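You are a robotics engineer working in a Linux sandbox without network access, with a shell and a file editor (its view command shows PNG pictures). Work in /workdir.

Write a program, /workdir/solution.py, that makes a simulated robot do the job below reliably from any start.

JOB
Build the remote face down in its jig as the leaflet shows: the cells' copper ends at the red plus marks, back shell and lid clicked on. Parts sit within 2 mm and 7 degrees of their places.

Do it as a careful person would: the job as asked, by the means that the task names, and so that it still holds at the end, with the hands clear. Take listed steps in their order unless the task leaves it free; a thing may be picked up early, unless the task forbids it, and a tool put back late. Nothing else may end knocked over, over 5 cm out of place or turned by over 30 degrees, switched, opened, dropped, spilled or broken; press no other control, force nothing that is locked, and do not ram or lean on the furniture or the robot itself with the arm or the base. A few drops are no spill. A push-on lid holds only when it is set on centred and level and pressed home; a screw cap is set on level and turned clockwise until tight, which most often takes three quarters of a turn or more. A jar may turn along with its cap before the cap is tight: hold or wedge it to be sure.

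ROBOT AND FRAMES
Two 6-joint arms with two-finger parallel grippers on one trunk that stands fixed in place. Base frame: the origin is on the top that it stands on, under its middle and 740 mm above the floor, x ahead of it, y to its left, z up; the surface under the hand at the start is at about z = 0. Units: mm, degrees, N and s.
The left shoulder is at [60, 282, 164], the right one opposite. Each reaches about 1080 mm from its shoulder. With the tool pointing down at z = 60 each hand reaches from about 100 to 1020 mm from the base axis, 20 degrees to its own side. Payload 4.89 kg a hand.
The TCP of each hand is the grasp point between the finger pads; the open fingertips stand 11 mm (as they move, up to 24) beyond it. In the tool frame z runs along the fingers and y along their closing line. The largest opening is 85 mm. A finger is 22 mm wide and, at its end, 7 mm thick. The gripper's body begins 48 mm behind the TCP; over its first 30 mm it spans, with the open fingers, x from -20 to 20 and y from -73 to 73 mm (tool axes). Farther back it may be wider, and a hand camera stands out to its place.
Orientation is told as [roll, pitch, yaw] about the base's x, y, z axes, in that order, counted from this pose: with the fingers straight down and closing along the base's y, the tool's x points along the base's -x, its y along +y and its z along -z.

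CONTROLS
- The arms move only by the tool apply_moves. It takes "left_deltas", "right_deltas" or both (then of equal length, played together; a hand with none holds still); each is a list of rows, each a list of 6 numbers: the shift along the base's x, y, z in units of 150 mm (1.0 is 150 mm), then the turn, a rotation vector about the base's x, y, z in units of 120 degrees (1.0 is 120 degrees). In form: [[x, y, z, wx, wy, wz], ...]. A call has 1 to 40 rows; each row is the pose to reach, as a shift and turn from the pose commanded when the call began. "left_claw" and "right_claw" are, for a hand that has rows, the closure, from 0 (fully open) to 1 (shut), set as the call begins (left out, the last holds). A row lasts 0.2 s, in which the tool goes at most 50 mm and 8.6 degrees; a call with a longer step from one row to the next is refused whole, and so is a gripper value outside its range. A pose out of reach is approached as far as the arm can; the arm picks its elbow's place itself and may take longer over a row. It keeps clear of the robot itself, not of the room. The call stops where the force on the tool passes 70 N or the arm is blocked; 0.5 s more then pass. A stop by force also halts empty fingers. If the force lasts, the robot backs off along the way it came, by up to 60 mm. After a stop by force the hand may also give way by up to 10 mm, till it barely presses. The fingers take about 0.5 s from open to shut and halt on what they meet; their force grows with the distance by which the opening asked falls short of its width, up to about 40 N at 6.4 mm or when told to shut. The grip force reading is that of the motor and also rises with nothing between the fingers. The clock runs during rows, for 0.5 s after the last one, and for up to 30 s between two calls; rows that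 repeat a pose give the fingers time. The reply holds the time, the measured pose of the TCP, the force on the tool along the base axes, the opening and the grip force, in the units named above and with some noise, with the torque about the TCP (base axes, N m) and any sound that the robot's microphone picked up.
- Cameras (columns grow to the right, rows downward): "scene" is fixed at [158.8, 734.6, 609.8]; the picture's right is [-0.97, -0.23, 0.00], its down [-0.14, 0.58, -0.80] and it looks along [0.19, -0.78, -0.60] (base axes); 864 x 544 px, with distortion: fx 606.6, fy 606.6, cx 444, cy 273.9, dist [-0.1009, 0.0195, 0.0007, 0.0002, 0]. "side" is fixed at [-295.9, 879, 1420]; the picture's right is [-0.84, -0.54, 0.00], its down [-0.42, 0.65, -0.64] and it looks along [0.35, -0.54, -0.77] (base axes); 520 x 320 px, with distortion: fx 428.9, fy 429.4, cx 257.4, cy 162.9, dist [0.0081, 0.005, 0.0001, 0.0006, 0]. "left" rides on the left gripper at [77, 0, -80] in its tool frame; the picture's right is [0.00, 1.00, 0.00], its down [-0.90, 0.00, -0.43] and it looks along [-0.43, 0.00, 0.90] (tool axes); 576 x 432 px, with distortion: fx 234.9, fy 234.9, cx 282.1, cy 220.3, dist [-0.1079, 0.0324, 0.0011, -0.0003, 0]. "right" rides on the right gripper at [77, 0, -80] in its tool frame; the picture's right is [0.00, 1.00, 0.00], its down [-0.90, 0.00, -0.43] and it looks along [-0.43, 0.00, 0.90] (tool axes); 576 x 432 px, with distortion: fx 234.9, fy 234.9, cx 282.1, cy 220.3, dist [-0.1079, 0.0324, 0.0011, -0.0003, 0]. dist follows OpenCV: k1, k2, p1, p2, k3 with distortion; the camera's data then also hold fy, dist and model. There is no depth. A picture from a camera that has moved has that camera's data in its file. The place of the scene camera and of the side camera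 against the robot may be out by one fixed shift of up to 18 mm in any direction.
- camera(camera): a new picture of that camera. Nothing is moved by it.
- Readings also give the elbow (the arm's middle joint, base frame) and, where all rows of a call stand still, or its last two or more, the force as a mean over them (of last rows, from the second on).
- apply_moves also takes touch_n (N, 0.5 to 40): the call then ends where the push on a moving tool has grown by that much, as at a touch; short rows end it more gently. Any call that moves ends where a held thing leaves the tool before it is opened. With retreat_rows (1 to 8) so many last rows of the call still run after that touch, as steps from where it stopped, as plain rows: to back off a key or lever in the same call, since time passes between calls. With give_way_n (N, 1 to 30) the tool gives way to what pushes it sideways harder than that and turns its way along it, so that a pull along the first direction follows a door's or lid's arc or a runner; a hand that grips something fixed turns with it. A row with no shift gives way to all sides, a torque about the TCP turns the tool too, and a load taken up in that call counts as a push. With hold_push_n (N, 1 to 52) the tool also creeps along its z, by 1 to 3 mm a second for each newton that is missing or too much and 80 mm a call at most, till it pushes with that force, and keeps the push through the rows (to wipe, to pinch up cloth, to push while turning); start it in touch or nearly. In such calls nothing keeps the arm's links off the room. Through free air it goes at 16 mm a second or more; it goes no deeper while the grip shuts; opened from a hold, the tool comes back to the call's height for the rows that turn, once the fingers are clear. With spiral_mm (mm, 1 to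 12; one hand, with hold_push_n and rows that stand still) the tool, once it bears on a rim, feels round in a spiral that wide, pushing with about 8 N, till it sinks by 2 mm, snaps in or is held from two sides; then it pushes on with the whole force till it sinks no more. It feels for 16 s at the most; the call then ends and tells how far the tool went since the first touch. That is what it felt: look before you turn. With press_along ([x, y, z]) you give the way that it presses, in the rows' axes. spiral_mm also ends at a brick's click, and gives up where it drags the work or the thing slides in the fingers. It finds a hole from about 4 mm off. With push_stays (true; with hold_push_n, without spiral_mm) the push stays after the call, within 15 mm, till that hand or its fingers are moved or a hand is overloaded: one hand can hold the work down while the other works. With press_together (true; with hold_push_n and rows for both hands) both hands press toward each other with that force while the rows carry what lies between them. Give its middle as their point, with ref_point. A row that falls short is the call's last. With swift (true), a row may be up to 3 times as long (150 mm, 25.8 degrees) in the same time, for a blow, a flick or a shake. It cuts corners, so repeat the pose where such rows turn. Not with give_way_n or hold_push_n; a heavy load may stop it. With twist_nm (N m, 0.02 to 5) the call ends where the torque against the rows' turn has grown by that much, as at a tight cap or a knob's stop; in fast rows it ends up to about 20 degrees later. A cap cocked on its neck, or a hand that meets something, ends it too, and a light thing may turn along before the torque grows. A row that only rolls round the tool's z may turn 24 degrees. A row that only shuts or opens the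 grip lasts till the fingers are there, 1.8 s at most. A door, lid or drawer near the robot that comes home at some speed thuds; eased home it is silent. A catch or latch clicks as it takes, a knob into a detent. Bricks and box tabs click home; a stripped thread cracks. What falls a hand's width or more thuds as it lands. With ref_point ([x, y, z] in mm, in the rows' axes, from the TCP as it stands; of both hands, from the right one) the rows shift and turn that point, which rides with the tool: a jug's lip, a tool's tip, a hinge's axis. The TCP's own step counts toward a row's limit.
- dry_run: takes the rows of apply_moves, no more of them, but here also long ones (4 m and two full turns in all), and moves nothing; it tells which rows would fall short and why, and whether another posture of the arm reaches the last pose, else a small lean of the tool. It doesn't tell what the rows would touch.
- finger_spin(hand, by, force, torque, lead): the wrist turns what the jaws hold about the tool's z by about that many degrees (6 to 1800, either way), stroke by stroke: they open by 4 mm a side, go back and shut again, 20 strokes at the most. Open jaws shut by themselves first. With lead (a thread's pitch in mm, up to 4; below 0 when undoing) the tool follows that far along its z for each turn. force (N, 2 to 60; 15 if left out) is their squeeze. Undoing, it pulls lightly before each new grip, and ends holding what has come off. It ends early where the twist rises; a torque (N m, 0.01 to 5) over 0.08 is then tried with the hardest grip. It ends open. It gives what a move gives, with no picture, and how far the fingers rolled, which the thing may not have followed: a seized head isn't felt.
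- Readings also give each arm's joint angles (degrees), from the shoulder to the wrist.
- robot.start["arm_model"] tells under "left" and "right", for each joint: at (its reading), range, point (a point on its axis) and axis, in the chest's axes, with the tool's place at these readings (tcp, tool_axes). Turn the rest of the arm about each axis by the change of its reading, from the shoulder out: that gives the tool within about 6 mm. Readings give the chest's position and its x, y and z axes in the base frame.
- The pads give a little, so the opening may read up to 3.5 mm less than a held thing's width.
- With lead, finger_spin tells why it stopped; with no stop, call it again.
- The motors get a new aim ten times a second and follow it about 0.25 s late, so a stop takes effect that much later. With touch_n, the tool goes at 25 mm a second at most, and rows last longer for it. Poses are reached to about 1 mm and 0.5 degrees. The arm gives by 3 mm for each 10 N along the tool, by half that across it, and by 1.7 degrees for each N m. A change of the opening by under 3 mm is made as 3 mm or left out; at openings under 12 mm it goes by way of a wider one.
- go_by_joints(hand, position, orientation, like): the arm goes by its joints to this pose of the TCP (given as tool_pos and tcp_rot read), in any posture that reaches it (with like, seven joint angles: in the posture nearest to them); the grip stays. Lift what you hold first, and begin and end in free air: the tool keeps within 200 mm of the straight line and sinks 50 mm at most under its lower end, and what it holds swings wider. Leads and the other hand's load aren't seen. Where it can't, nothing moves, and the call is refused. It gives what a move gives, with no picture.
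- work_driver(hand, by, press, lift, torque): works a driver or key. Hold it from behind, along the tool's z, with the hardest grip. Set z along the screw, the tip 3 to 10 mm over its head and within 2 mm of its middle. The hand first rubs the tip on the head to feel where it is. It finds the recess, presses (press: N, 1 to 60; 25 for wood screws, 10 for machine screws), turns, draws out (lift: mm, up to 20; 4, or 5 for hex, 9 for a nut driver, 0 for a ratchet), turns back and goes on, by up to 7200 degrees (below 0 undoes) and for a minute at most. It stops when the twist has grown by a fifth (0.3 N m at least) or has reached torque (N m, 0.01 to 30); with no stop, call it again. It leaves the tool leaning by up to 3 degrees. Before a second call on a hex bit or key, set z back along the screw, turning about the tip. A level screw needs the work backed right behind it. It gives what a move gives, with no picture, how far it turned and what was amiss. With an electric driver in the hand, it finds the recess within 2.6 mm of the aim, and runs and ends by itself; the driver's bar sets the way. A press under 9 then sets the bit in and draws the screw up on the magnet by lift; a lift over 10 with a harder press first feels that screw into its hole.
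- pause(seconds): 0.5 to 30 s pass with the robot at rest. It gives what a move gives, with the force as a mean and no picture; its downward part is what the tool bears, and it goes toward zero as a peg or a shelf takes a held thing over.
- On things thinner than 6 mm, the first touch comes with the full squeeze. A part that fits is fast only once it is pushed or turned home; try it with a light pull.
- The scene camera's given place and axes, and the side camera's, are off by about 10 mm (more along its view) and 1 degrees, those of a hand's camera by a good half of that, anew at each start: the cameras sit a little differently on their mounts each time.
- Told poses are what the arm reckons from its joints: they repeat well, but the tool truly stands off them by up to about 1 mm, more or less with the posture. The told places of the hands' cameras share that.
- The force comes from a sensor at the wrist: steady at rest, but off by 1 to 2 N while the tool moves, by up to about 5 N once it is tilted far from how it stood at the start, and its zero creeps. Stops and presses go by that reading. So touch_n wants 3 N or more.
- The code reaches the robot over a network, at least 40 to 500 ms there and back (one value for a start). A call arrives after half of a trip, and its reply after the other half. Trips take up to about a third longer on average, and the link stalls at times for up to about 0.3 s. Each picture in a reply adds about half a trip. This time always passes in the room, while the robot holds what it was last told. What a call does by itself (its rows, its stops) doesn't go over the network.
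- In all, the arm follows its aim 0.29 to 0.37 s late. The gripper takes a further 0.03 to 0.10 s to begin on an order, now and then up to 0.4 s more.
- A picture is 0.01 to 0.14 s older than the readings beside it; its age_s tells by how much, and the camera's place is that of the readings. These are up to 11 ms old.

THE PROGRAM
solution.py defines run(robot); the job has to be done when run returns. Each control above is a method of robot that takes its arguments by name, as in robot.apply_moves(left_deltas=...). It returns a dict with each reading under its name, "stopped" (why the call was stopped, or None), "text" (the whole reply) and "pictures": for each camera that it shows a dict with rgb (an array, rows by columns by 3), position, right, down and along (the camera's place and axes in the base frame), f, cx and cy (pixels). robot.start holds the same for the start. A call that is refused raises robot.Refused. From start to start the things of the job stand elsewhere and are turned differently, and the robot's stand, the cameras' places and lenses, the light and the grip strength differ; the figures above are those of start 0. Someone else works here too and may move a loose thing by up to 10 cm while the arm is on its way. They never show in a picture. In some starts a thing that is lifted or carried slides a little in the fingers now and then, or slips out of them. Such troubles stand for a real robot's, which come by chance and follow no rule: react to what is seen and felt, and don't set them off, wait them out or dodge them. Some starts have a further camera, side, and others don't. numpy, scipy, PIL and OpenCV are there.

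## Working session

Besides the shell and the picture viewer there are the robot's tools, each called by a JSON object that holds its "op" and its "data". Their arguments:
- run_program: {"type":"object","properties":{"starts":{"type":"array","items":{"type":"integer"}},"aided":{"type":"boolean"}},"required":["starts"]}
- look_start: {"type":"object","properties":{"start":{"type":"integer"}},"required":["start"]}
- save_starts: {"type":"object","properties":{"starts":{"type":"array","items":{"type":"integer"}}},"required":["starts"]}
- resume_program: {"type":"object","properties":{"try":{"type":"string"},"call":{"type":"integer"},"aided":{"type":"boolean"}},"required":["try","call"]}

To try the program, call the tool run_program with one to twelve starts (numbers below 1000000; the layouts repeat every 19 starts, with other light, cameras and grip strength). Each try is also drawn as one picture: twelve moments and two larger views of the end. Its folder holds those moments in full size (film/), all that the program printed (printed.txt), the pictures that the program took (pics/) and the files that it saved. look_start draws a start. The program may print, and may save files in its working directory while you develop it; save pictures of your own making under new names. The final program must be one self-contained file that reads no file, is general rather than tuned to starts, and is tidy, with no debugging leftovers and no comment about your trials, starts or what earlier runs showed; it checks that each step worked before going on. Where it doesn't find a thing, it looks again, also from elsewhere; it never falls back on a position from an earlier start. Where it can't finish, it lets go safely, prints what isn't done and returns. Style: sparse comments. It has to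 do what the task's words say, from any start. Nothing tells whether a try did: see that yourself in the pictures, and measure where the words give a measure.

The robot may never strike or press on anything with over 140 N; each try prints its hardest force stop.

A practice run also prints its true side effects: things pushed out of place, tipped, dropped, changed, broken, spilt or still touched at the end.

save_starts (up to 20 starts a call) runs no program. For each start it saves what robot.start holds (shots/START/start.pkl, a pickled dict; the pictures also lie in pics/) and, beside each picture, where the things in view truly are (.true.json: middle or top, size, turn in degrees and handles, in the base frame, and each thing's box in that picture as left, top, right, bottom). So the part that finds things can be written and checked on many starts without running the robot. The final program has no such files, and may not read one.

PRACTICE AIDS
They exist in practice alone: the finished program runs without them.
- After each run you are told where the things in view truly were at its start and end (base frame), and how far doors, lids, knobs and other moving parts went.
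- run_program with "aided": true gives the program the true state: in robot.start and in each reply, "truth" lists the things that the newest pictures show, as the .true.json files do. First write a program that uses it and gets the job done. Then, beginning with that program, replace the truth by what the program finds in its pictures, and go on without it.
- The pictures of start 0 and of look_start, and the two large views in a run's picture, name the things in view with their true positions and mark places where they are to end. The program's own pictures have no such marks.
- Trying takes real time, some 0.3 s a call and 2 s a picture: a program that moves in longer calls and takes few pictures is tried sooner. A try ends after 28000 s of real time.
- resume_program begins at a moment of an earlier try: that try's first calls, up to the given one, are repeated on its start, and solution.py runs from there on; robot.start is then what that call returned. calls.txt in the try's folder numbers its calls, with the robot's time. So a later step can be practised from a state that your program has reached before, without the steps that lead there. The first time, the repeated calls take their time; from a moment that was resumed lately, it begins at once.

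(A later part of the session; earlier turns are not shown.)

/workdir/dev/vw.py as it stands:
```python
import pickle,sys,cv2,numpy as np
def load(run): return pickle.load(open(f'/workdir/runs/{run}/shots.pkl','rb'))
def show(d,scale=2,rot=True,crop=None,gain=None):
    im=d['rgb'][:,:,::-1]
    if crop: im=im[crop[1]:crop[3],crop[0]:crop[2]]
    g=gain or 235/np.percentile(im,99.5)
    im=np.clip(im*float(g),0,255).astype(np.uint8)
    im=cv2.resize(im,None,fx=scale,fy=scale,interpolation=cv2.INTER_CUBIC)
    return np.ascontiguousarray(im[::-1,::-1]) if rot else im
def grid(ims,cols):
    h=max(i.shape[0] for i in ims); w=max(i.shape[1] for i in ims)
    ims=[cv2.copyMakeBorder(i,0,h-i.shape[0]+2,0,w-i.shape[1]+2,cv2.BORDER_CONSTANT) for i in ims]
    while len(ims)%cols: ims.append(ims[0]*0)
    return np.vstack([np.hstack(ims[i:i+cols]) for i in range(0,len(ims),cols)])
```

```bash
cd /workdir; cat src/p4*.py
```

```text
# ---------------------------------------------------------------- arms

SHOULDER_Z, UPPER_ARM, FOREARM, WRIST_LENGTH, WRIST_OFFSET = 164.0, 425.0, 392.0, 242.0, 134.0
ROW_SHIFT, ROW_TURN = 40.0, 8.0
TRAVEL_Z = 47.0
DETOURS = [(0, 0, 0), (70, 0, 0), (-70, 0, 0), (150, 0, 0), (-150, 0, 0), (0, 0, 150), (70, 0, 200), (-100, 0, 200)]


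def tool_at(x, y, z, yaw=0.0, lean=0.0):
    """A tool pose; a positive lean swings the fingers toward the camera's side."""
    return pose(x, y, z, yaw, lean) @ DOWN


def split_turn(T):
    """A tool's turn about the vertical, and the tilt (rotation vector) that remains."""
    upright = T @ DOWN
    yaw = yaw_of(upright)
    return yaw, untwist(pose(yaw=-yaw) @ upright)[3:]


def chain(a, b, radius, n):
    return np.c_[np.linspace(a, b, n), np.full(n, radius)]


def backed(T, distance):
    """A tool pose drawn back along its own axis."""
    return T @ pose(z=-distance)


MAST = np.vstack([chain((0, 0, 20), (0, 0, 100), 60, 3), chain((0, 0, 130), (0, 0, 700), -2, 30),
                  chain((-60, 0, 130), (-60, 0, 1000), 20, 30)])


class Link:
    """Passes calls to the robot and keeps its newest readings."""

    def __init__(self, robot):
        self.robot = robot
        self.readings = dict(robot.start)

    def call(self, control, **arguments):
        try:
            reply = getattr(self.robot, control)(**arguments)
        except self.robot.Refused as refusal:
            raise Stuck(f'{control} was refused: {refusal}')
        self.readings.update(reply)
        return reply


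class Room:
    """What the arms must keep clear of. Until it has been seen, they stay close to their bases."""

    def __init__(self):
        self.left, self.right, self.front = 500.0, -520.0, 600.0
        self.leaflet, self.leaflet_boxes = pose(525, yaw=-90), LEAFLET.boxes * [3, 3, 1, 1, 1, 1]

    def widen(self, view):
        x, y, _ = table_points(view).T
        if len(x) > 500:
            self.left, self.right = max(self.left, np.sort(y)[-5]), min(self.right, np.sort(y)[5])
            self.front = max(self.front, np.sort(x)[-5])

    def holds(self, points):
        x, y = points[:, 0], points[:, 1]
        return (x > 20) & (x < self.front) & (y > self.right) & (y < self.left)

    def clearance(self, balls):
        p, radius = balls[:, :3], balls[:, 3]
        leaflet = distance_to(apply(inv(self.leaflet), p), self.leaflet_boxes)
        return (np.minimum.reduce([p[:, 1] - self.right, self.front - p[:, 0], leaflet]) - radius).min()


class Hand:
    def __init__(self, link, room, name):
        self.link, self.room, self.name = link, room, name
        self.side = 1 if name == 'left' else -1
        self.base = np.array(link.readings['arm_model'][name]['point'][0][:2])
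        self.mount = NOMINAL_MOUNT.copy()
        self.other = None
        self.load = None
        self.reply = {}
        self.rest = pose(*self.base, 0, -62 * self.side) @ tool_at(235, -WRIST_OFFSET * self.side, 700)

    def read(self, what):
        return np.array(self.link.readings[f'{self.name}_{what}'], float)

    @property
    def tool(self):
        roll, pitch, yaw = self.read('tcp_rot')
        return pose(*self.read('tool_pos'), yaw, pitch, roll) @ DOWN

    @property
    def opening(self):
        return float(self.read('gripper_width'))

    def heading(self, T):
        d = T[:2, 3] - WRIST_LENGTH * T[:2, 2] - self.base
        return np.degrees(np.arctan2(d[1], d[0]) + self.side * np.arcsin(min(1.0, WRIST_OFFSET / norm(d))))

    def wrist_turn(self, T):
        return wrap(split_turn(T)[0] - self.heading(T))

    def arm_balls(self, T):
        """Balls (x, y, z, radius) that cover the arm with its tool at T, or None out of reach."""
        h = np.radians(self.heading(T))
        ahead, inward = np.array([np.cos(h), np.sin(h), 0]), self.side * np.array([np.sin(h), -np.cos(h), 0])
        shoulder = np.r_[self.base, SHOULDER_Z]
        wrist = T[:3, 3] - WRIST_LENGTH * T[:3, 2]
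        link = self.side * np.cross(inward, T[:3, 2])
        knuckle = wrist - 100 * link / norm(link)
        out, up = (knuckle - shoulder) @ ahead, knuckle[2] - SHOULDER_Z
        span = np.hypot(out, up)
        roll = np.degrees(np.arctan2(link @ T[:3, 1], -link @ T[:3, 0]))
        if span > UPPER_ARM + FOREARM - 6 or norm(wrist[:2] - self.base) < 242 or abs(roll) > 170 or norm(link) < 0.25:
            return None
        lift = np.arctan2(out, up) - np.arccos((UPPER_ARM ** 2 + span ** 2 - FOREARM ** 2) / (2 * UPPER_ARM * span))
        elbow = shoulder + UPPER_ARM * (np.sin(lift) * ahead + [0, 0, np.cos(lift)])
        end = knuckle - WRIST_OFFSET * inward
        return np.vstack([chain(shoulder - [0, 0, 140], shoulder + [0, 0, 20], 62, 4),
                          chain(shoulder, shoulder + 155 * inward, 60, 4),
                          chain(shoulder + 138 * inward, elbow + 138 * inward, 50, 8),
                          chain(elbow + 25 * inward, elbow + 147 * inward, 58, 3), chain(elbow, end, 42, 8),
                          chain(end - 15 * inward, knuckle, 42, 4), chain(knuckle, wrist, 42, 3),
                          chain(wrist - 20 * T[:3, 2], T[:3, 3] - 80 * T[:3, 2], 42, 5)])

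    def hand_balls(self, T, opening):
        y, tip = opening / 2, tip_reach(opening)
        balls = [(77, 0, -92, 32), (45, 0, -105, 30)]
        for s in (1, -1):
            balls += [(0, s * (y + 4), tip - 8, 13), (0, s * (y + 8), tip - 28, 16), (0, s * (y + 14), tip - 48, 22),
                      (0, s * (y / 2 + 28), -50, 24)]
        if self.load:
            model, held = self.load
            balls += [(*p, 3) for p in apply(held, model.corners)]
        balls = np.array(balls, float)
        return np.c_[apply(T, balls[:, :3]), balls[:, 3]]

    def clearance(self, T, opening=None, other_at=None):
        """Room to spare with the tool at T; below zero where the pose can't be taken."""
        arm = self.arm_balls(T)
        if arm is None:
            return -np.inf
        balls = np.vstack([arm, self.hand_balls(T, self.opening if opening is None else opening)])
        other = self.other.arm_balls(self.other.tool if other_at is None else other_at)
        body = MAST if other is None else np.vstack([MAST, other])
        between = norm(balls[:, None, :3] - body[:, :3]) - balls[:, None, 3] - body[:, 3]
        return min(self.room.clearance(balls), between.min(), (arm[8:-5, 2] - arm[8:-5, 3]).min() - 25)

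    def between(self, A, B, step=ROW_SHIFT, turn=ROW_TURN, detour=(0, 0, 0)):
        """Poses from A to B; the wrist turns the way that keeps it off its stop."""
        (yaw_a, tilt_a), (yaw_b, tilt_b) = split_turn(A), split_turn(B)
        way, swing = B[:3, 3] - A[:3, 3], wrap(yaw_b - yaw_a)
        if norm(way[:2]) > 30 or abs(swing) > 10:
            swing = self.heading(B) + self.wrist_turn(B) - self.heading(A) - self.wrist_turn(A)
        t = np.linspace(0, 1, 101)[:, None]
        curve = A[:3, 3] + t * way + np.sin(np.pi * t) * detour
        speed = 100 * norm(np.diff(curve, axis=0)).max()
        n = int(np.ceil(max(speed / step, np.hypot(swing, norm(tilt_b - tilt_a)) / turn, 1)))
        return [pose(*(A[:3, 3] + t * way + np.sin(np.pi * t) * np.array(detour)), yaw_a + t * swing)
                @ twist(np.r_[0, 0, 0, tilt_a + t * (tilt_b - tilt_a)]) @ DOWN for t in np.arange(1, n + 1) / n]

    def raised(self, T):
        """T, lifted till the fingers and their load pass over everything that lies on the table."""
        lowest = apply(T, [[x, y, tip_reach(0)] for x in (-11, 11) for y in (-20, 20)])[:, 2].min()
        if self.load:
            lowest = min(lowest, apply(T @ self.load[1], self.load[0].corners)[:, 2].min())
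        return shifted(T, z=max(0.0, TRAVEL_Z - lowest))

    def route(self, goal, start=None, other_at=None, opening=None):
        """Poses that lead up, across and down to the goal, or None where every way is blocked."""
        start = self.tool if start is None else start
        A, B = self.raised(start), self.raised(goal)
        step = ROW_SHIFT * (0.6 if self.load else 1)
        ends = min(self.clearance(T, opening, other_at) for T in (A, B))
        best, most = None, min(0.0, self.clearance(A, opening, other_at) - 1)
        for detour in DETOURS:
            across = self.between(A, B, step, detour=detour)
            room = min(self.clearance(T, opening, other_at) for T in across)
            if room > most:
                best, most = across, room
            if room >= min(25, ends - 3):
                break
        if best is None:
            return None
        up = self.between(start, A, 15) if A[2, 3] > start[2, 3] + 0.5 else []
        down = self.between(B, goal, 15) if B[2, 3] > goal[2, 3] + 0.01 else []
        return up + best + down

    @staticmethod
    def rows(start, poses):
        rows, turn = [], np.zeros(3)
        for T in poses:
            short = untwist(T @ inv(start))[3:]
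            turn = min((short, short * (1 - 360 / max(norm(short), 1e-6))), key=lambda way: norm(way - turn))
            rows.append([*((T[:3, 3] - start[:3, 3]) / 150), *(turn / 120)])
        return rows

    def reaches(self, *routes):
        """Asks the robot whether the arm gets along these routes."""
        poses = [T for route in routes for T in route[::-max(1, len(route) // 8)][::-1]]
        rows = self.rows(self.tool, poses)
        return 'every row is in reach' in self.link.call('dry_run', **{self.name + '_deltas': rows})['text']

    def play(self, poses, opening=None, **options):
        """Runs through the poses; returns why it was stopped, or None."""
        if opening is not None:
            options[self.name + '_claw'] = float(np.clip(1 - opening / FULL_OPENING, 0, 1))
        start = self.tool
        while poses:
            n = next((i for i, T in enumerate(poses[:40]) if turn_between(start, T) > 170), 40)
            self.reply = self.link.call('apply_moves', **{self.name + '_deltas': self.rows(start, poses[:n])}, **options)
            if self.reply['stopped']:
                return self.reply['stopped']
            start, poses = poses[:n][-1], poses[n:]
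        return None

    def follow(self, poses, opening=None):
        stopped = self.play(poses + poses[-1:], opening)
        if stopped:
            raise Stuck(stopped)
        if norm(self.tool[:3, 3] - poses[-1][:3, 3]) > 6:
            raise Stuck(f'the {self.name} arm fell short')

    def move(self, goal, step=15.0, opening=None):
        self.follow(self.between(self.tool, goal, step), opening)

    def travel(self, goal, opening=None):
        start = self.tool
        near = norm(goal[:2, 3] - start[:2, 3]) < 8 and turn_between(goal, start) < 15
        poses = self.between(start, goal, 15) if near else self.route(goal, opening=opening)
        if poses is None:
            raise Stuck(f'the {self.name} arm has no free way')
        self.follow(poses, opening)

    def feel(self, goal, force, step=3.0, opening=None):
        """Moves till the push has grown by the force; tells whether it has."""
        stopped = self.play(self.between(self.tool, goal, step) + [goal], opening, touch_n=force)
        if stopped and 'as much as was asked' not in stopped:
            raise Stuck(stopped)
        return bool(stopped)

    def grip(self, opening):
        self.play([self.tool] * 2, opening)

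    def look(self):
        return View(self.link.call('camera', camera=self.name)['pictures'][self.name], self)

    def looking_at(self, target, distance, yaw=0.0, lean=CAMERA_LEAN):
        """The tool pose that has the target on the camera's axis."""
        T = tool_at(0, 0, 0, yaw, lean)
        return shifted(T, *(target - apply(T @ self.mount, [0, 0, distance])))
```

```bash
cd /workdir; head -c 16000 src/p5*.py
```

```text
# ---------------------------------------------------------------- the job

def note(*words):
    pass


class Grip:
    """A tool pose in a part's frame, the part's width there, and how far under it the jaws are told to shut."""

    def __init__(self, tips, width, squeeze, cost=0.0, on_table=False):
        self.tool = backed(tips, tip_reach(width))
        self.width, self.squeeze, self.cost, self.on_table = width, squeeze, cost, on_table


def top_grips(x, z, yaw, width, squeeze=7.0, sidestep=0.0):
    """Upright grips and, for places that the arm can't reach upright, leaning ones."""
    grips = []
    for flip, lean in itertools.product((0, 180), (0, 15, -15, 26, -26)):
        slope = np.tan(np.radians(lean))
        along = sidestep * np.sign(lean)
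        rise = abs(slope) * (PAD_HALF - sidestep)
        tips = pose(x, 0, z, yaw + flip) @ tool_at(along, 0, rise, 0, lean)
        grips.append(Grip(tips, width, squeeze, 40 * abs(lean)))
    return grips


def end_grips(model):
    """Grips on the ends of a thin part that lies flat; they leave its upper half free."""
    return [Grip(pose(-up * model.high[0], 0, 4.5 - PAD_HALF, pitch=90 * up) @ tool_at(0, 0, 0, 90 + 90 * up),
                 2 * model.high[1], 4.0, on_table=True) for up in (1, -1)]


class Step:
    """A part's seat in the jig, its grips, the height at which it meets its guides, and whether it clicks."""

    def __init__(self, model, seat, grips, entry, press_x=0.0, clicks=False):
        self.model, self.seat, self.grips = model, seat, grips
        self.entry, self.press_x, self.clicks = entry, press_x, clicks


CELL_GRIPS = top_grips(0, -1.7, 0, 10.5, sidestep=8)
STEPS = [
    Step(DISPLAY, pose(45, 0, 11), top_grips(0, 0.0, 0, 34, 4), 3.0),
    Step(BUTTON, pose(9, 0, 11), top_grips(-4, -0.6, 0, 28, 4), 4.0, -4),
    Step(MAT, pose(-31.2, 0, 11), top_grips(0, -1.0, 0, 38, 4), 3.0),
    Step(WINDOW, pose(74, 0, 11), top_grips(0, 6.0, 90, 4.6) + end_grips(WINDOW), 5.0),
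    Step(BOARD, pose(-1, 0, 16.1), top_grips(3, 3.2, 0, 12), 3.9, 3),
    Step(BACK, pose(0, 0, 16), top_grips(5, 5.0, 0, 50.4), 6.5, 5, clicks=True),
    Step(PLATE, pose(-68.05, 0, 21), top_grips(0, 6.2, 90, 3) + end_grips(PLATE), 5.7),
    Step(CELL, pose(-44, 9.5, 26.25), CELL_GRIPS, 9.5),
    Step(CELL, pose(-44, -9.5, 26.25, 180), CELL_GRIPS, 9.5),
    Step(LID, pose(-46.4, 0, 24.3), top_grips(0, 3.0, 0, 50.2), 4.0, clicks=True),
]
NUDGES = [(0, 0), (0.8, 0), (-0.8, 0), (0, 0.8), (0, -0.8)]
ATTEMPTS = 8
RECOGNISED = 1.1
SEATED = 1.3

# Where the camera is held over the bench, on the hand's own side: x, y, height and yaw.
OVERVIEWS = [(320, 260, 350, 0), (320, 120, 330, 0), (320, 200, 300, -60)]
SWEEP = [(330, y, 230, -90) for y in (0, 150, 300, 440)] + [(330, 400, 350, -90)]
CLOSE_SWEEP = [(x, y, 190, yaw) for x, yaw in ((230, -45), (370, -125), (530, -90)) for y in range(-40, 600, 125)]


class Job:
    def __init__(self, robot):
        self.link = Link(robot)
        self.room = Room()
        self.left, self.right = (Hand(self.link, self.room, name) for name in ('left', 'right'))
        self.left.other, self.right.other = self.right, self.left
        self.hand = None
        self.grip = None
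        self.jig = {}
        self.places = {}
        self.misses = []
        self.placed = []

    def use(self, hand):
        if hand is not self.hand:
            hand.other.travel(hand.other.rest, FULL_OPENING)
            self.hand = hand

    def look(self, tag):
        return self.hand.look()

    def work(self):
        """The jig and the parts in it, each with its pose in the jig."""
        return [(JIG, pose())] + [(step.model, step.seat) for step in self.placed]

    def screens(self):
        return [(model, self.jig[self.hand] @ at) for model, at in self.work()]

    # ---- getting to know the bench

    def survey(self):
        for hand in (self.left, self.right):
            hand.move(shifted(hand.tool, z=max(0.0, 340 - hand.tool[2, 3])), 40)
            hand.move(tool_at(380, 250 * hand.side, 340), 40)
        views = []
        for hand in (self.right, self.left):
            self.use(hand)
            self.calibrate()
            views += self.sweep(SWEEP)
        self.room.leaflet, self.room.leaflet_boxes = find_leaflet(views), LEAFLET.boxes
        note('room', self.room.leaflet, self.room.left, self.room.right, self.room.front)
        for step in sorted(STEPS, key=lambda step: (step.model in (WINDOW, PLATE), -np.prod(step.model.high - step.model.low))):
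            self.spot(step, views)

    def sweep(self, lookouts):
        hand, views = self.hand, []
        for x, y, height, yaw in lookouts:
            goal = hand.looking_at(np.array([x, y * hand.side, 0]), height, yaw * hand.side)
            route = hand.route(goal, opening=FULL_OPENING)
            if route and hand.reaches(route):
                hand.follow(route, FULL_OPENING)
                views.append(self.look('low'))
                if height > 300:
                    self.room.widen(views[-1])
        return views

    def calibrate(self):
        """Finds the jig, and from three views of it how the camera sits on the hand."""
        hand = self.hand
        for lookout in OVERVIEWS:
            score, jig = max(map(find_jig, self.sweep([lookout])), key=first, default=(0, None))
            note('overview', score, jig)
            if score < RECOGNISED:
                continue
            views = []
            for yaw, lean, distance in ((0, CAMERA_LEAN, 175), (70 * hand.side, 0, 165), (-70 * hand.side, 0, 165)):
                hand.travel(hand.looking_at(jig[:3, 3] * [1, 1, 0], distance, yaw, lean))
                views.append(self.look('calib'))
            scores, poses = zip(*map(find_jig, views))
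            note('close', np.array(scores), *poses)
            if min(scores) > RECOGNISED and max(turn_between(T, poses[0]) for T in poses) < 10:
                self.jig[hand], quality = fit_mount(hand, views, poses)
                note('calib', hand.name, self.jig[hand], quality, untwist(inv(NOMINAL_MOUNT) @ hand.mount))
                if quality > 0.4:
                    return
                hand.mount = NOMINAL_MOUNT
        raise Stuck('the jig was not found')

    # ---- finding a part

    def doubts(self, step):
        return ([(model, T, 2.0 if model is step.model else 0.2) for model, T in self.screens()]
                + [(other.model, T, 2.0 if other.model is step.model else 0.8) for other, T in self.places.items() if other is not step]
                + [(step.model, T, 0.25) for T in self.misses])

    def spot(self, step, views):
        """Looks for the part in these views and notes its place."""
        score, T, view = recognise(step.model, views, self.doubts(step))
        note('spot', step.model.name, score, T)
        if score > RECOGNISED - 0.1:
            others = [other for other in views if other is not view and other.shows(step.model, T)]
            self.places[step] = settle_on(step.model, T, [view] + others[:2])[1]
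            note('at', self.places[step], len(others))
        return step in self.places

    def find(self, step, near=None):
        """Looks round the place where the part was, and then all over the bench."""
        if near is not None:
            x, y = near[:2, 3]
            if y * self.hand.side < -150:
                self.use(self.hand.other)
            x, y = np.clip(x, 300, 400), min(y * self.hand.side, 480)
            if self.spot(step, self.sweep([(x, y - 100, 230, -90), (x, y, 230, -90)])):
                return
        for lookouts in (SWEEP, CLOSE_SWEEP):
            for hand in (self.hand, self.hand.other):
                self.use(hand)
                if self.spot(step, self.sweep(lookouts)):
                    return
        raise Stuck('it is nowhere to be seen')

    def locate(self, step, views):
        """Updates the part's place from close views; returns those views that show it there."""
        model, before = step.model, self.places.pop(step)
        score, T, _ = recognise(model, views[-1:], self.doubts(step), [before])
        note('seen', score, T)
        if score < RECOGNISED - 0.3:
            self.misses.append(before)
            self.find(step, before)
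            return []
        score, T = settle_on(model, T, views[-1:], self.screens())
        if len(views) > 1:
            joint, U = max((settle_on(model, guess, views[:-3:-1], self.screens()) for guess in (T, before)), key=first)
            note('joint', joint, score)
            T, views = (U, views) if joint > max(score - 0.25, RECOGNISED) else (T, views[-1:])
        if model.lies_flat(T):
            ways = (T, model.half_turned(T, 'roll'))
            T = min(ways, key=lambda U: turn_between(U, before) - 360 * cramped(model, U, views[0]))
        self.places[step] = T
        note('part', T, len(views))
        return views

    # ---- taking a part

    def meeting_pose(self, hand):
        return tool_at(360, 20 * hand.side, 150, -90 * hand.side, -45)

    def choose(self, step, T):
        """Picks a hand and a grip; returns the grip and the part's pose, renamed if it is alike both ways round."""
        options = []
        for hand, grip, same in itertools.product((self.left, self.right), step.grips, step.model.symmetries):
            U = T @ same
            take, seat = U @ grip.tool, self.jig[hand] @ step.seat
            if take[2, 2] > -0.6:
                continue
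            put = self.meeting_pose(hand) if grip.on_table else seat @ grip.tool
            room = min(hand.clearance(shifted(V, z=z), grip.width + 14, hand.other.rest) for V in (take, put) for z in (0, 40))
            cost = (grip.cost + 200 * (hand is not self.hand) + 20 * max(0, 15 - room) + 2 * turn_between(U, seat)
                    + abs(hand.wrist_turn(take)) + abs(hand.wrist_turn(put)))
            if room > 0:
                options.append((cost, len(options), hand, grip, U, take, put))
        for _, _, hand, grip, U, take, put in sorted(options)[:8]:
            self.use(hand)
            routes = [hand.route(take, opening=grip.width + 14), hand.route(put, take, opening=grip.width)]
            if all(routes) and hand.reaches(*routes):
                return grip, U
        raise Stuck('no hand reaches it')

    def examine(self, step):
        """Looks at the part from two sides and ends with the open fingers over it."""
        model, views = step.model, []
        if step not in self.places:
            self.find(step)
        for _ in range(7):
            grip, T = self.choose(step, self.places[step])
            hand, take = self.hand, T @ grip.tool
            views = [view for view in views if view.hand is hand]
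            if views:
                height = max(9, 34 - apply(T, model.corners)[:, 2].max())
                hand.travel(shifted(take, z=self.headroom(model, T, grip) + height), grip.width + 16)
            else:
                asides = [hand.raised(tool_at(*take[:3, 3], split_turn(take)[0] + turn)) for turn in (70, -70, 40, -40)]
                hand.travel(next((U for U in asides if hand.clearance(U, FULL_OPENING) > 3), hand.raised(take)), FULL_OPENING)
            views = self.locate(step, views + [self.look('hover' if views else 'aside')])
            if len(views) > 1:
                U = min((self.places[step] @ same for same in model.symmetries), key=lambda U: turn_between(U, T))
                if norm(U[:3, 3] - T[:3, 3]) < 5 and turn_between(U, T) < 12:
                    return grip, U, views[0]
        raise Stuck('it does not stay in one place')

    @staticmethod
    def headroom(model, T, grip):
        """How far the fingertips are under the part's top when they hold it."""
        tips = apply(T @ grip.tool, [[x, y * grip.width / 2, tip_reach(grip.width)] for x in (-11, 11) for y in (-1, 1)])
        return apply(T, model.corners)[:, 2].max() - tips[:, 2].min()

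    def pick(self, model, T, grip):
        hand = self.hand
        if tilt_of(T) < 3 or model is CELL and abs(T[2, 0]) < 0.1:
            T = levelled(T)
        if grip.on_table:
            T = at_rest(model, T, pose(z=T[2, 3] + model.middle[2] * T[2, 2], pitch=-90 * np.sign(T[2, 0])), T[:3, 3] + [0, 0, 1e4])
        take = shifted(T @ grip.tool, z=-2 * grip.on_table)
        hand.travel(backed(take, self.headroom(model, T, grip) + 6), grip.width + 12)
        if hand.feel(take, 5, opening=grip.width + 6):
            note('touched on the way down', hand.tool[2, 3] - take[2, 3])
        self.close_on(model, T, grip)

    def pull_clear(self, step, T):
        """Draws a lying part away from what stands at its foot."""
        hand, model = self.hand, step.model
        turned = model.half_turned(T, 'roll')
        grip, U = self.choose(step, turned)
        self.pick(model, U, grip)
        hand.move(shifted(hand.tool, *30 * T[:2, 2], 2), 5)
        hand.feel(shifted(hand.tool, z=-2.5), 4)
        self.release()
        self.places[step] = shifted(T, *30 * T[:2, 2])

    def close_on(self, model, T, grip):
        hand = self.hand
        hand.grip(max(0.0, grip.width - grip.squeeze))
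        note('grip', untwist(inv(T @ grip.tool) @ hand.tool), hand.opening, hand.read('finger_force'), hand.read('ft_force'))
        self.grip = grip
        if not self.holding():
            raise Stuck('the fingers did not get it')
        hand.load = model, inv(hand.tool) @ T

    def release(self):
        hand = self.hand
        hand.grip(self.grip.width + 3.5)
        hand.load = None
        hand.move(shifted(hand.tool, z=12), 5)

    def holding(self):
        return abs(self.hand.opening - self.grip.width) < 1.6

    def watch_load(self, view):
        model, held = self.hand.load
        if not self.holding():
            raise Stuck('it slipped out of the fingers')
        now, quality = track(model, held, view)
        self.hand.load = model, now
        note('held', untwist(now @ inv(held)), quality, self.hand.opening)

    def hand_over(self, step):
        """The other hand takes the part by its top."""
        giver, taker, model = self.hand, self.hand.other, step.model
        giver.travel(self.meeting_pose(giver))
        self.watch_load(self.look('offered'))
        giver_tool = self.jig[taker] @ inv(self.jig[giver]) @ giver.tool
        T = giver_tool @ giver.load[1]
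        grip = max((g for g in step.grips if not g.cost and not g.on_table), key=lambda g: -(T @ g.tool)[0, 0])
        self.hand, views = taker, []
        taker.travel(backed(T @ grip.tool, 110), grip.width + 16)
        for distance, roll in ((40, 45), (16, 0)):
            taker.move(backed(T @ grip.tool, distance) @ pose(yaw=roll * taker.side))
            views.append(self.look('taking'))
        T, quality = fit_edges(model, T, views, [1.5, 1.5, 1.5, 2, 2, 2], [(finger_model(giver.opening), giver_tool)])
        note('offered', untwist(inv(giver_tool @ giver.load[1]) @ T), quality)
        taker.move(backed(T @ grip.tool, 9))
        if taker.feel(T @ grip.tool, 5, opening=grip.width + 6):
            note('touched', untwist(inv(T @ grip.tool) @ taker.tool))
        self.close_on(model, T, grip)
        giver.grip(giver.opening + 8)
        giver.load = None
        taker.move(backed(taker.tool, 40), 8)
        giver.move(backed(giver.tool, 80))
        giver.travel(giver.rest, FULL_OPENING)
        self.watch_load(self.look('lifted'))

    # ---- putting it in

    def see_jig(self, view):
        hand = self.hand
        model, at = next((item for item in self.work() if item[0] is BACK), (JIG, pose()))
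        screens = [screen for screen in self.screens() if screen[0] is not model] + [(hand.load[0], hand.tool @ hand.load[1])]
        T, quality = fit_edges(model, self.jig[hand] @ at, [view], [0.7, 0.7, 0.3, 0.1, 0.1, 0.3], screens)
        note('jig', untwist(inv(self.jig[hand]) @ T @ inv(at)), quality)
        return T @ inv(at)

    def obstruction(self, tool, width):
        """How far a tool pose, told in the jig's frame, has to 
```

```bash
cd /workdir; tail -c +16001 src/p5*.py
```

```text
be raised for the fingers to clear the work."""
        soles = [(x, side * (width / 2 + y), tip_reach(width) - rise) for side in (1, -1)
                 for half, thick, rise in ((PAD_HALF, PAD_THICK, 0), (8, 13.5, 4.5))
                 for x in np.linspace(-half, half, 12) for y in np.arange(0.5, thick + 2, 1.0)]
        height = 0.0
        for model, at in self.work():
            p, b = apply(inv(at) @ tool, soles)[:, None], model.boxes
            over = ((p[..., :2] > b[:, [0, 2]] - 0.4) & (p[..., :2] < b[:, [1, 3]] + 0.4)).all(2)
            height = max(height, (over * (b[:, 5] - p[..., 2])).max())
        return height

    def put(self, step):
        hand = self.hand

        def tool(jig, height, x=0.0, y=0.0):
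            return jig @ shifted(step.seat, x, y, height) @ inv(hand.load[1])
        hand.travel(tool(self.jig[hand], max(step.entry, self.obstruction(tool(pose(), 0), self.grip.width)) + 7))
        view = self.look('over')
        self.watch_load(view)
        jig = self.see_jig(view)
        let_go = self.obstruction(tool(pose(), 0), self.grip.width)
        for x, y in NUDGES:
            hand.move(tool(jig, max(step.entry, let_go) + 2.5, x, y))
            touched = hand.feel(tool(jig, let_go - 0.7 * (let_go == 0), x, y), 10, 1.5)
            height = (inv(jig @ step.seat) @ hand.tool @ hand.load[1])[2, 3]
            note('down', touched, let_go, untwist(inv(jig @ step.seat) @ hand.tool @ hand.load[1]), hand.read('ft_force'))
            if not touched or height < max(let_go + 1.5, step.entry - 2):
                self.release()
                self.places[step] = jig @ step.seat
                return
        if step.model is WINDOW:
            hand.load = WINDOW, WINDOW.half_turned(hand.load[1], 'yaw')
        raise Stuck('it does not go in')

    def fingertips(self, step, T, height):
        """The pose of the shut fingers over the part's top."""
        return tool_at(*apply(T, [step.press_x, 0, step.model.high[2]]) + [0, 0, tip_reach(0) + height], split_turn(self.hand.tool)[0])

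    def press(self, step, force):
        """Presses on the part; tells how far it then stands proud of its seat."""
        hand, seat = self.hand, self.jig[self.hand] @ step.seat
        hand.move(self.fingertips(step, seat, 7), opening=0)
        touched = hand.feel(self.fingertips(step, seat, -2 - 0.4 * force), force, 2)
        note('press', force, touched, hand.tool[2, 3] - self.fingertips(step, seat, 0)[2, 3], hand.read('ft_force'))
        return hand.tool[2, 3] - self.fingertips(step, seat, 0)[2, 3] if touched else -np.inf

    def shove(self, step, T):
        """Drags the part onto its seat with a light push of the fingertips, and joggles it there."""
        hand, seat = self.hand, self.jig[self.hand] @ step.seat
        hand.move(self.fingertips(step, T, 7), opening=0)
        hand.feel(self.fingertips(step, T, -3), 4, 2)
        start = hand.tool
        goal = levelled(seat) @ inv(levelled(T)) @ start
        goal[2, 3] = start[2, 3]
        joggle = [shifted(goal, *1.2 * way) for way in compass(8)]
        hand.play(hand.between(start, goal, 1.5, 3) + joggle + [goal], hold_push_n=3)
        note('shoved', untwist(inv(goal) @ hand.tool))

    def finish(self, step):
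        """Presses the part home, and checks by touch and by sight that it sits as it should."""
        hand, seat = self.hand, self.jig[self.hand] @ step.seat
        hand.move(self.fingertips(step, seat, 13), opening=0)
        height = self.press(step, 8)
        clicked = not step.clicks
        if step.clicks and -2 < height < 3:
            for force in (25, 40):
                height = self.press(step, force)
                clicked = 'heard' in hand.reply
                if clicked:
                    break
            else:
                hand.play([hand.tool] * 25, hold_push_n=50)
                clicked = 'heard' in hand.reply
                note('held push', clicked, hand.tool[2, 3] - self.fingertips(step, seat, 0)[2, 3], hand.read('ft_force'))
        hand.move(self.fingertips(step, seat, 13))
        hand.move(hand.raised(hand.tool), opening=FULL_OPENING)
        T, quality = fit_edges(step.model, seat, [self.look('pressed')], [1, 1, 0.5, 1, 1, 2], self.screens())
        note('pressed', untwist(inv(seat) @ T), quality)
        if not -2 < height < SEATED or quality < 0.3:
            raise Stuck('it does not sit in its place')

    def back_off(self, step):
        """Brings the hands clear after a mishap."""
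        for hand in (self.hand, self.hand.other):
            if hand.load and (hand is not self.hand or self.holding()):
                continue
            if hand.load:
                T = hand.tool @ hand.load[1]
                self.places[step] = shifted(T, z=step.model.rests[-1][2, 3] - T[2, 3])
                hand.load = None
            if hand is self.hand:
                hand.grip(min(FULL_OPENING, hand.opening + 4))
        self.hand.play(self.hand.between(self.hand.tool, self.hand.raised(self.hand.tool), 8))

    def attempt(self, step):
        """One go at a step; tells whether the part is in."""
        model = step.model
        if not self.hand.load:
            grip, T, view = self.examine(step)
            off = inv(self.jig[self.hand] @ step.seat) @ T
            if norm(off[:2, 3]) < 25 and self.obstruction(step.seat @ off @ grip.tool, grip.width) > 2:
                self.shove(step, T)
                self.finish(step)
                return True
            if grip.on_table and cramped(model, T, view):
                self.pull_clear(step, T)
                return False
            self.pick(model, T, grip)
            self.hand.move(self.hand.raised(self.hand.tool), 8)
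            self.watch_load(self.look('lifted'))
        if self.grip.on_table:
            self.hand_over(step)
        self.put(step)
        self.finish(step)
        return True

    def assemble(self, step):
        self.misses = []
        for _ in range(ATTEMPTS):
            try:
                if self.attempt(step):
                    return
            except Stuck as trouble:
                print(f'{step.model.name}: {trouble}')
                note('TROUBLE', trouble)
                self.back_off(step)
                self.look('trouble')
        raise Stuck('it could not be put in')

    def build(self):
        for step in STEPS[len(self.placed):]:
            note('==', step.model.name)
            self.assemble(step)
            self.placed.append(step)
            del self.places[step]
        self.hand.travel(self.hand.rest)

    def run(self):
        self.survey()
        self.build()


def run(robot):
    Job(robot).run()
```

```bash
cd /workdir; cat dev/dv.py dev/lg.sh dev/t24.py dev/res.py; ls runs | tail -20
```

```text
"""offline helpers on top of src"""
import sys,pickle,os
sys.path.insert(0,'/workdir/dev')
for f in ('p1_geometry','p2_models','p3_vision','p4_motion'):
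    exec(compile(open(f'/workdir/src/{f}.py').read(),f,'exec'))
from vw import grid
np.set_printoptions(precision=2,suppress=True,linewidth=170)
class FakeHand:
    def __init__(s,name,mount=None): s.name=name; s.mount=NOMINAL_MOUNT.copy() if mount is None else mount
def oldview(s,hands):
    h=hands[s['cam']]; r=s['read']; ro,pi,ya=r[s['cam']+'_tcp_rot']
    h.tool=pose(*r[s['cam']+'_tool_pos'],ya,pi,ro)@DOWN; h.opening=r[s['cam']+'_gripper_width']
    v=View(s,h); v.tag=s['tag']; return v
def overlay(v,items,half=None,size=420,label='',centre=None,edges=True):
    m,T=items[0]; c=v.project(apply(T,m.middle if centre is None else centre))
    if half is None: half=int(np.abs(v.project(apply(T,m.corners))-c).max()*1.15+8)
    k=size/(2*half); M=np.array([[k,0,size/2-k*c[0]],[0,k,size*.4-k*c[1]]])
    im=cv2.warpAffine(v.rgb[:,:,::-1],M,(size,int(size*.8)),flags=cv2.INTER_CUBIC)
    im=np.clip(im*235/max(np.percentile(im,99.5),40),0,255).astype(np.uint8).copy()
    for m,T in items if edges else ():
        if not len(m.edges): continue
        f=v.find_edges(m,T,1.5)
        for q,w in zip(v.project(apply(T,f[0])),f[3]):
            x,y=np.round(q*k+M[:,2]).astype(int); cv2.circle(im,(x,y),1,(0,255,255) if w>.3 else (255,0,255),-1)
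    im=np.ascontiguousarray(im[::-1,::-1]); cv2.putText(im,label,(3,14),0,0.45,(255,255,255),2);cv2.putText(im,label,(3,14),0,0.45,(0,0,0),1)
    return im
def desc(T):
    e=Rotation.from_matrix(T[:3,:3]).as_euler('xyz',degrees=True); return f'{T[0,3]:.2f} {T[1,3]:.2f} {T[2,3]:.2f} r{e[0]:.1f} p{e[1]:.1f} y{e[2]:.1f}'
def loadrun(run):
    D=pickle.load(open(f'/workdir/runs/{run}/shots.pkl','rb')); H={n:FakeHand(n,m) for n,m in D['mounts'].items()}; V=[]
    for s in D['shots']:
        h=H[s['name']]; h.tool=s['tool']; h.opening=s['opening']; v=View(s['picture'],h); v.tag=s['tag']; v.s=s; v.step=s['step']; V.append(v)
    room=Room(); K={}
    if 'state' in D:
        r=D['state']['room']; room.left,room.right,room.front=r[:3]; room.leaflet=np.array(r[3]); room.leaflet_boxes=LEAFLET.boxes
    else:
        for s in D['shots'][::-1]:
            for t in s.get('truth',[]): K[t['name']]=t
        j=K['front shell']['centre']; room.right,room.front,room.leaflet=j[1]-610,j[0]+472,pose(*K['leaflet']['centre'][:2],0,K['leaflet']['yaw'])
        room.left=j[1]+600; room.leaflet_boxes=LEAFLET.boxes
    for h in H.values(): h.room=room
    return V,D
TRUE={'display':DISPLAY,'orange power button':BUTTON,'key mat':MAT,'red window':WINDOW,'circuit board':BOARD,'back shell':BACK,'contact plate':PLATE,'small black cell':CELL,'battery lid':LID}
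def truth(v,name): return [t for t in v.s.get('truth',[]) if name in t['name']]

MODELS=[DISPLAY,BUTTON,MAT,WINDOW,BOARD,BACK,PLATE,CELL,CELL,LID]; NAME={m:n for n,m in TRUE.items()}
#!/bin/bash
# lg.sh RUN FROM TO [exclude]
awk -v a=$2 -v b=$3 '{n=substr($1,2)+0; if (n>=a && n<=b) print}' /workdir/runs/$1/log.txt | grep -vE "\] (${4:-xxxx}) " | cut -c1-${5:-130}
"""survey benchmark for one model: true score per view, top false"""
from dv import *
import warnings; warnings.simplefilter('ignore')
M=eval(sys.argv[1]); ims=[]
for run in sys.argv[2:]:
    V,D=loadrun(run); S=[v for v in V if v.tag=='low' and v.step==0]; S=[v for v in S if abs(yaw_of(v.tool@DOWN))>30][:10]; K={}
    for v in V[:18]:
        for t in v.s['truth']:
            if v.tag in('low','high','calib'): K[t['name'],tuple(np.round(np.array(t['centre'])/5))]=t
    doubts=[(JIG,D['jig']['left'],.2)]+[(TRUE[k],pose(*t['centre'],t['yaw'])@pose(*-TRUE[k].middle),.8) for (k,_),t in K.items() if k in TRUE and TRUE[k] is not M]
    tr=[t for (k,_),t in K.items() if k==NAME[M]]
    C=[]
    for v in S:
        pen=lambda p: sum(c*v.hidden(p,T,o.bounds) for o,T,c in doubts)
        for T in [*search(M,v,lambda p:pen(p)==0),*search(M,v,lambda p:pen(p)>0,1)]:
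            s,T=refine(M,T,[v],[2,2,3,2,2,3]); m=apply(T,M.middle)
            C.append((s-pen(m[None])[0]-.2*M.lies_flat(T),min(norm(v.project(m)-v.project(np.array(t['centre']))) for t in tr)<10,T,v))
    C.sort(key=lambda c:-c[0]); G=[c for c in C if c[1]]; B=[c for c in C if not c[1]]
    print(run,tr[0]['centre'],[round(float(c[0]),2) for c in G[:4]],[(round(float(c[0]),2),apply(c[2],M.middle).round().tolist()) for c in B[:2]])
    v=min(S,key=lambda v:norm(v.project(np.array(tr[0]['centre']))-[280,130]))
    for c in (G[:1] or [(0,0,pose(*tr[0]['centre']),v)])+B[:2]: ims.append(overlay(c[3],[(M,c[2])],45,250,f'{run[9:]} {c[0]:.2f} {c[1]}',edges=False))
cv2.imwrite(f'../tmp/{os.environ.get("O","a")}.png',grid(ims,6))
"""res.py RUN PLACED >> solution.py : resume at the beginning of that step; prints the call on stderr"""
import sys,pickle
S=[s for s in pickle.load(open(f'/workdir/runs/{sys.argv[1]}/states.pkl','rb')) if s['placed']==int(sys.argv[2])][0]
print('RESUME =',S); print('call',S['call'],file=sys.stderr)
013_start12
013_start9
014_start0
014_start1
014_start12
014_start14
014_start16
014_start18
014_start2
014_start3
014_start4
014_start5
014_start8
014_start9
015_start12
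015_start14
015_start16
015_start2
015_start8
015_start9
```

```bash
cd /workdir/dev; ls ../runs; ls ../runs/014_start0; time python t24.py PLATE 015_start12 015_start14 015_start16 015_start2 015_start8 015_start9 014_start18 013_start9 2>&1 | cut -c1-200
```

```text
002_start10
003_start0
004_start0
005_start0
006_start0
007_start0
008_start12
008_start18
008_start3
008_start9
009_start0
009_start7
010_start0
011_start0
011_start10
011_start13
011_start7
012_start7
013_start12
013_start9
014_start0
014_start1
014_start12
014_start14
014_start16
014_start18
014_start2
014_start3
014_start4
014_start5
014_start8
014_start9
015_start12
015_start14
015_start16
015_start2
015_start8
015_start9
calls.txt
film
film.png
log.txt
pics
printed.txt
shots.pkl
solution.py
times.txt
015_start12 [168.0, -270.0, 5.0] [1.17] [(1.11, [622.0, 520.0, -1.0]), (1.08, [94.0, -474.0, 4.0])]
015_start14 [481.0, -339.0, 5.0] [1.22] [(1.22, [295.0, 122.0, 8.0]), (1.21, [608.0, -660.0, 1.0])]
015_start16 [275.0, -442.0, 11.0] [] [(1.44, [432.0, 350.0, 16.0]), (1.35, [431.0, 344.0, 16.0])]
015_start2 [414.0, -24.0, 5.0] [1.63, 1.61, 1.58] [(1.45, [323.0, 131.0, 15.0]), (1.27, [77.0, -493.0, -1.0])]
015_start8 [445.0, -118.0, 5.0] [1.51, 1.47] [(1.28, [526.0, -321.0, -0.0]), (1.28, [78.0, -496.0, 2.0])]
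015_start9 [263.0, 117.0, 5.0] [1.77, 1.76, 1.73, 1.71] [(1.3, [79.0, -490.0, 3.0]), (1.09, [108.0, -470.0, 13.0])]
014_start18 [254.0, -110.0, 12.0] [1.63, 1.58, 1.52] [(1.3, [269.0, -74.0, 23.0]), (1.23, [361.0, -385.0, 13.0])]
013_start9 [263.0, 117.0, 5.0] [1.75, 1.67, 1.65] [(1.11, [298.0, 138.0, 2.0]), (1.01, [110.0, -470.0, 16.0])]
real	2m10.214s
user	2m9.194s
sys	0m7.238s
```

View /workdir/tmp/a.png

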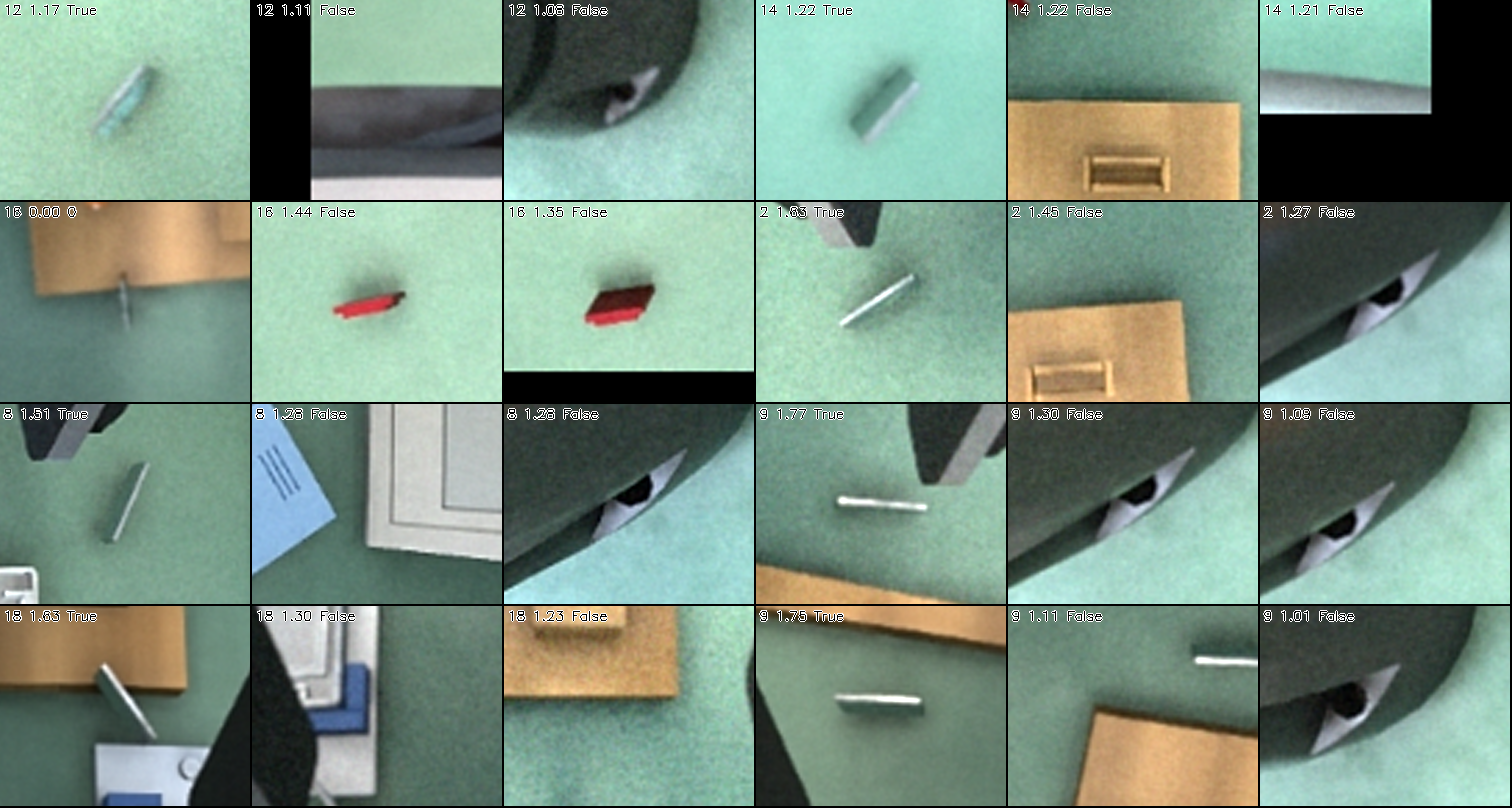

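```bash
cd /workdir/dev; cat > t25.py <<'E'
from dv import *
import glob
for r in sorted(glob.glob('../runs/01[1345]_*')):
    r=os.path.basename(r)
    try: D=pickle.load(open(f'../runs/{r}/shots.pkl','rb'))
    except Exception as e: print(r,'none'); continue
    S=D['shots']; tr=[t for s in S[:20] for t in s['truth'] if t['name']=='contact plate']
    print(r,len(S),sum(s['tag']=='low' for s in S),'state' in D,tr and (tr[0]['centre'],tr[0]['yaw'],tr[0]['tilt']), sum(s['step']==6 for s in S))
E
python t25.py
```

```text
011_start0 92 4 False ([140.0, -91.0, 5.0], 159.0, 0) 8
011_start10 33 4 False ([396.0, -263.0, 5.0], 171.0, 0) 0
011_start13 92 4 False ([147.0, -80.0, 5.0], 173.0, 0) 8
011_start7 68 4 False ([345.0, 40.0, 5.0], -156.0, 0) 8
013_start12 32 6 False ([168.0, -270.0, 5.0], -42.0, 0) 0
013_start9 40 6 False ([263.0, 117.0, 5.0], 86.0, 0) 0
014_start0 1 1 True ([140.0, -91.0, 5.0], 159.0, 0) 0
014_start1 1 1 True ([486.0, -363.0, 5.0], 11.0, 0) 0
014_start12 1 1 True ([168.0, -270.0, 5.0], -42.0, 0) 0
014_start14 1 1 True ([481.0, -339.0, 5.0], 139.0, 0) 0
014_start16 1 1 True ([275.0, -442.0, 11.0], -178.0, 26) 0
014_start18 69 12 True ([254.0, -110.0, 12.0], 38.0, 8) 5
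014_start2 1 1 True ([414.0, -24.0, 5.0], -58.0, 0) 0
014_start3 1 1 True ([390.0, -11.0, 5.0], -104.0, 0) 0
014_start4 1 1 True ([215.0, -194.0, 5.0], -123.0, 0) 0
014_start5 1 1 True ([370.0, -203.0, 5.0], -34.0, 0) 0
014_start8 1 1 True ([445.0, -118.0, 5.0], 155.0, 0) 0
014_start9 1 1 True ([263.0, 117.0, 5.0], 86.0, 0) 0
015_start12 64 12 True ([168.0, -270.0, 5.0], -42.0, 0) 9
015_start14 56 12 True ([481.0, -339.0, 5.0], 139.0, 0) 8
015_start16 92 12 True ([275.0, -442.0, 11.0], -178.0, 26) 38
015_start2 77 12 True ([414.0, -24.0, 5.0], -58.0, 0) 5
015_start8 79 12 True ([445.0, -118.0, 5.0], 155.0, 0) 0
015_start9 90 12 True ([263.0, 117.0, 5.0], 86.0, 0) 5
```

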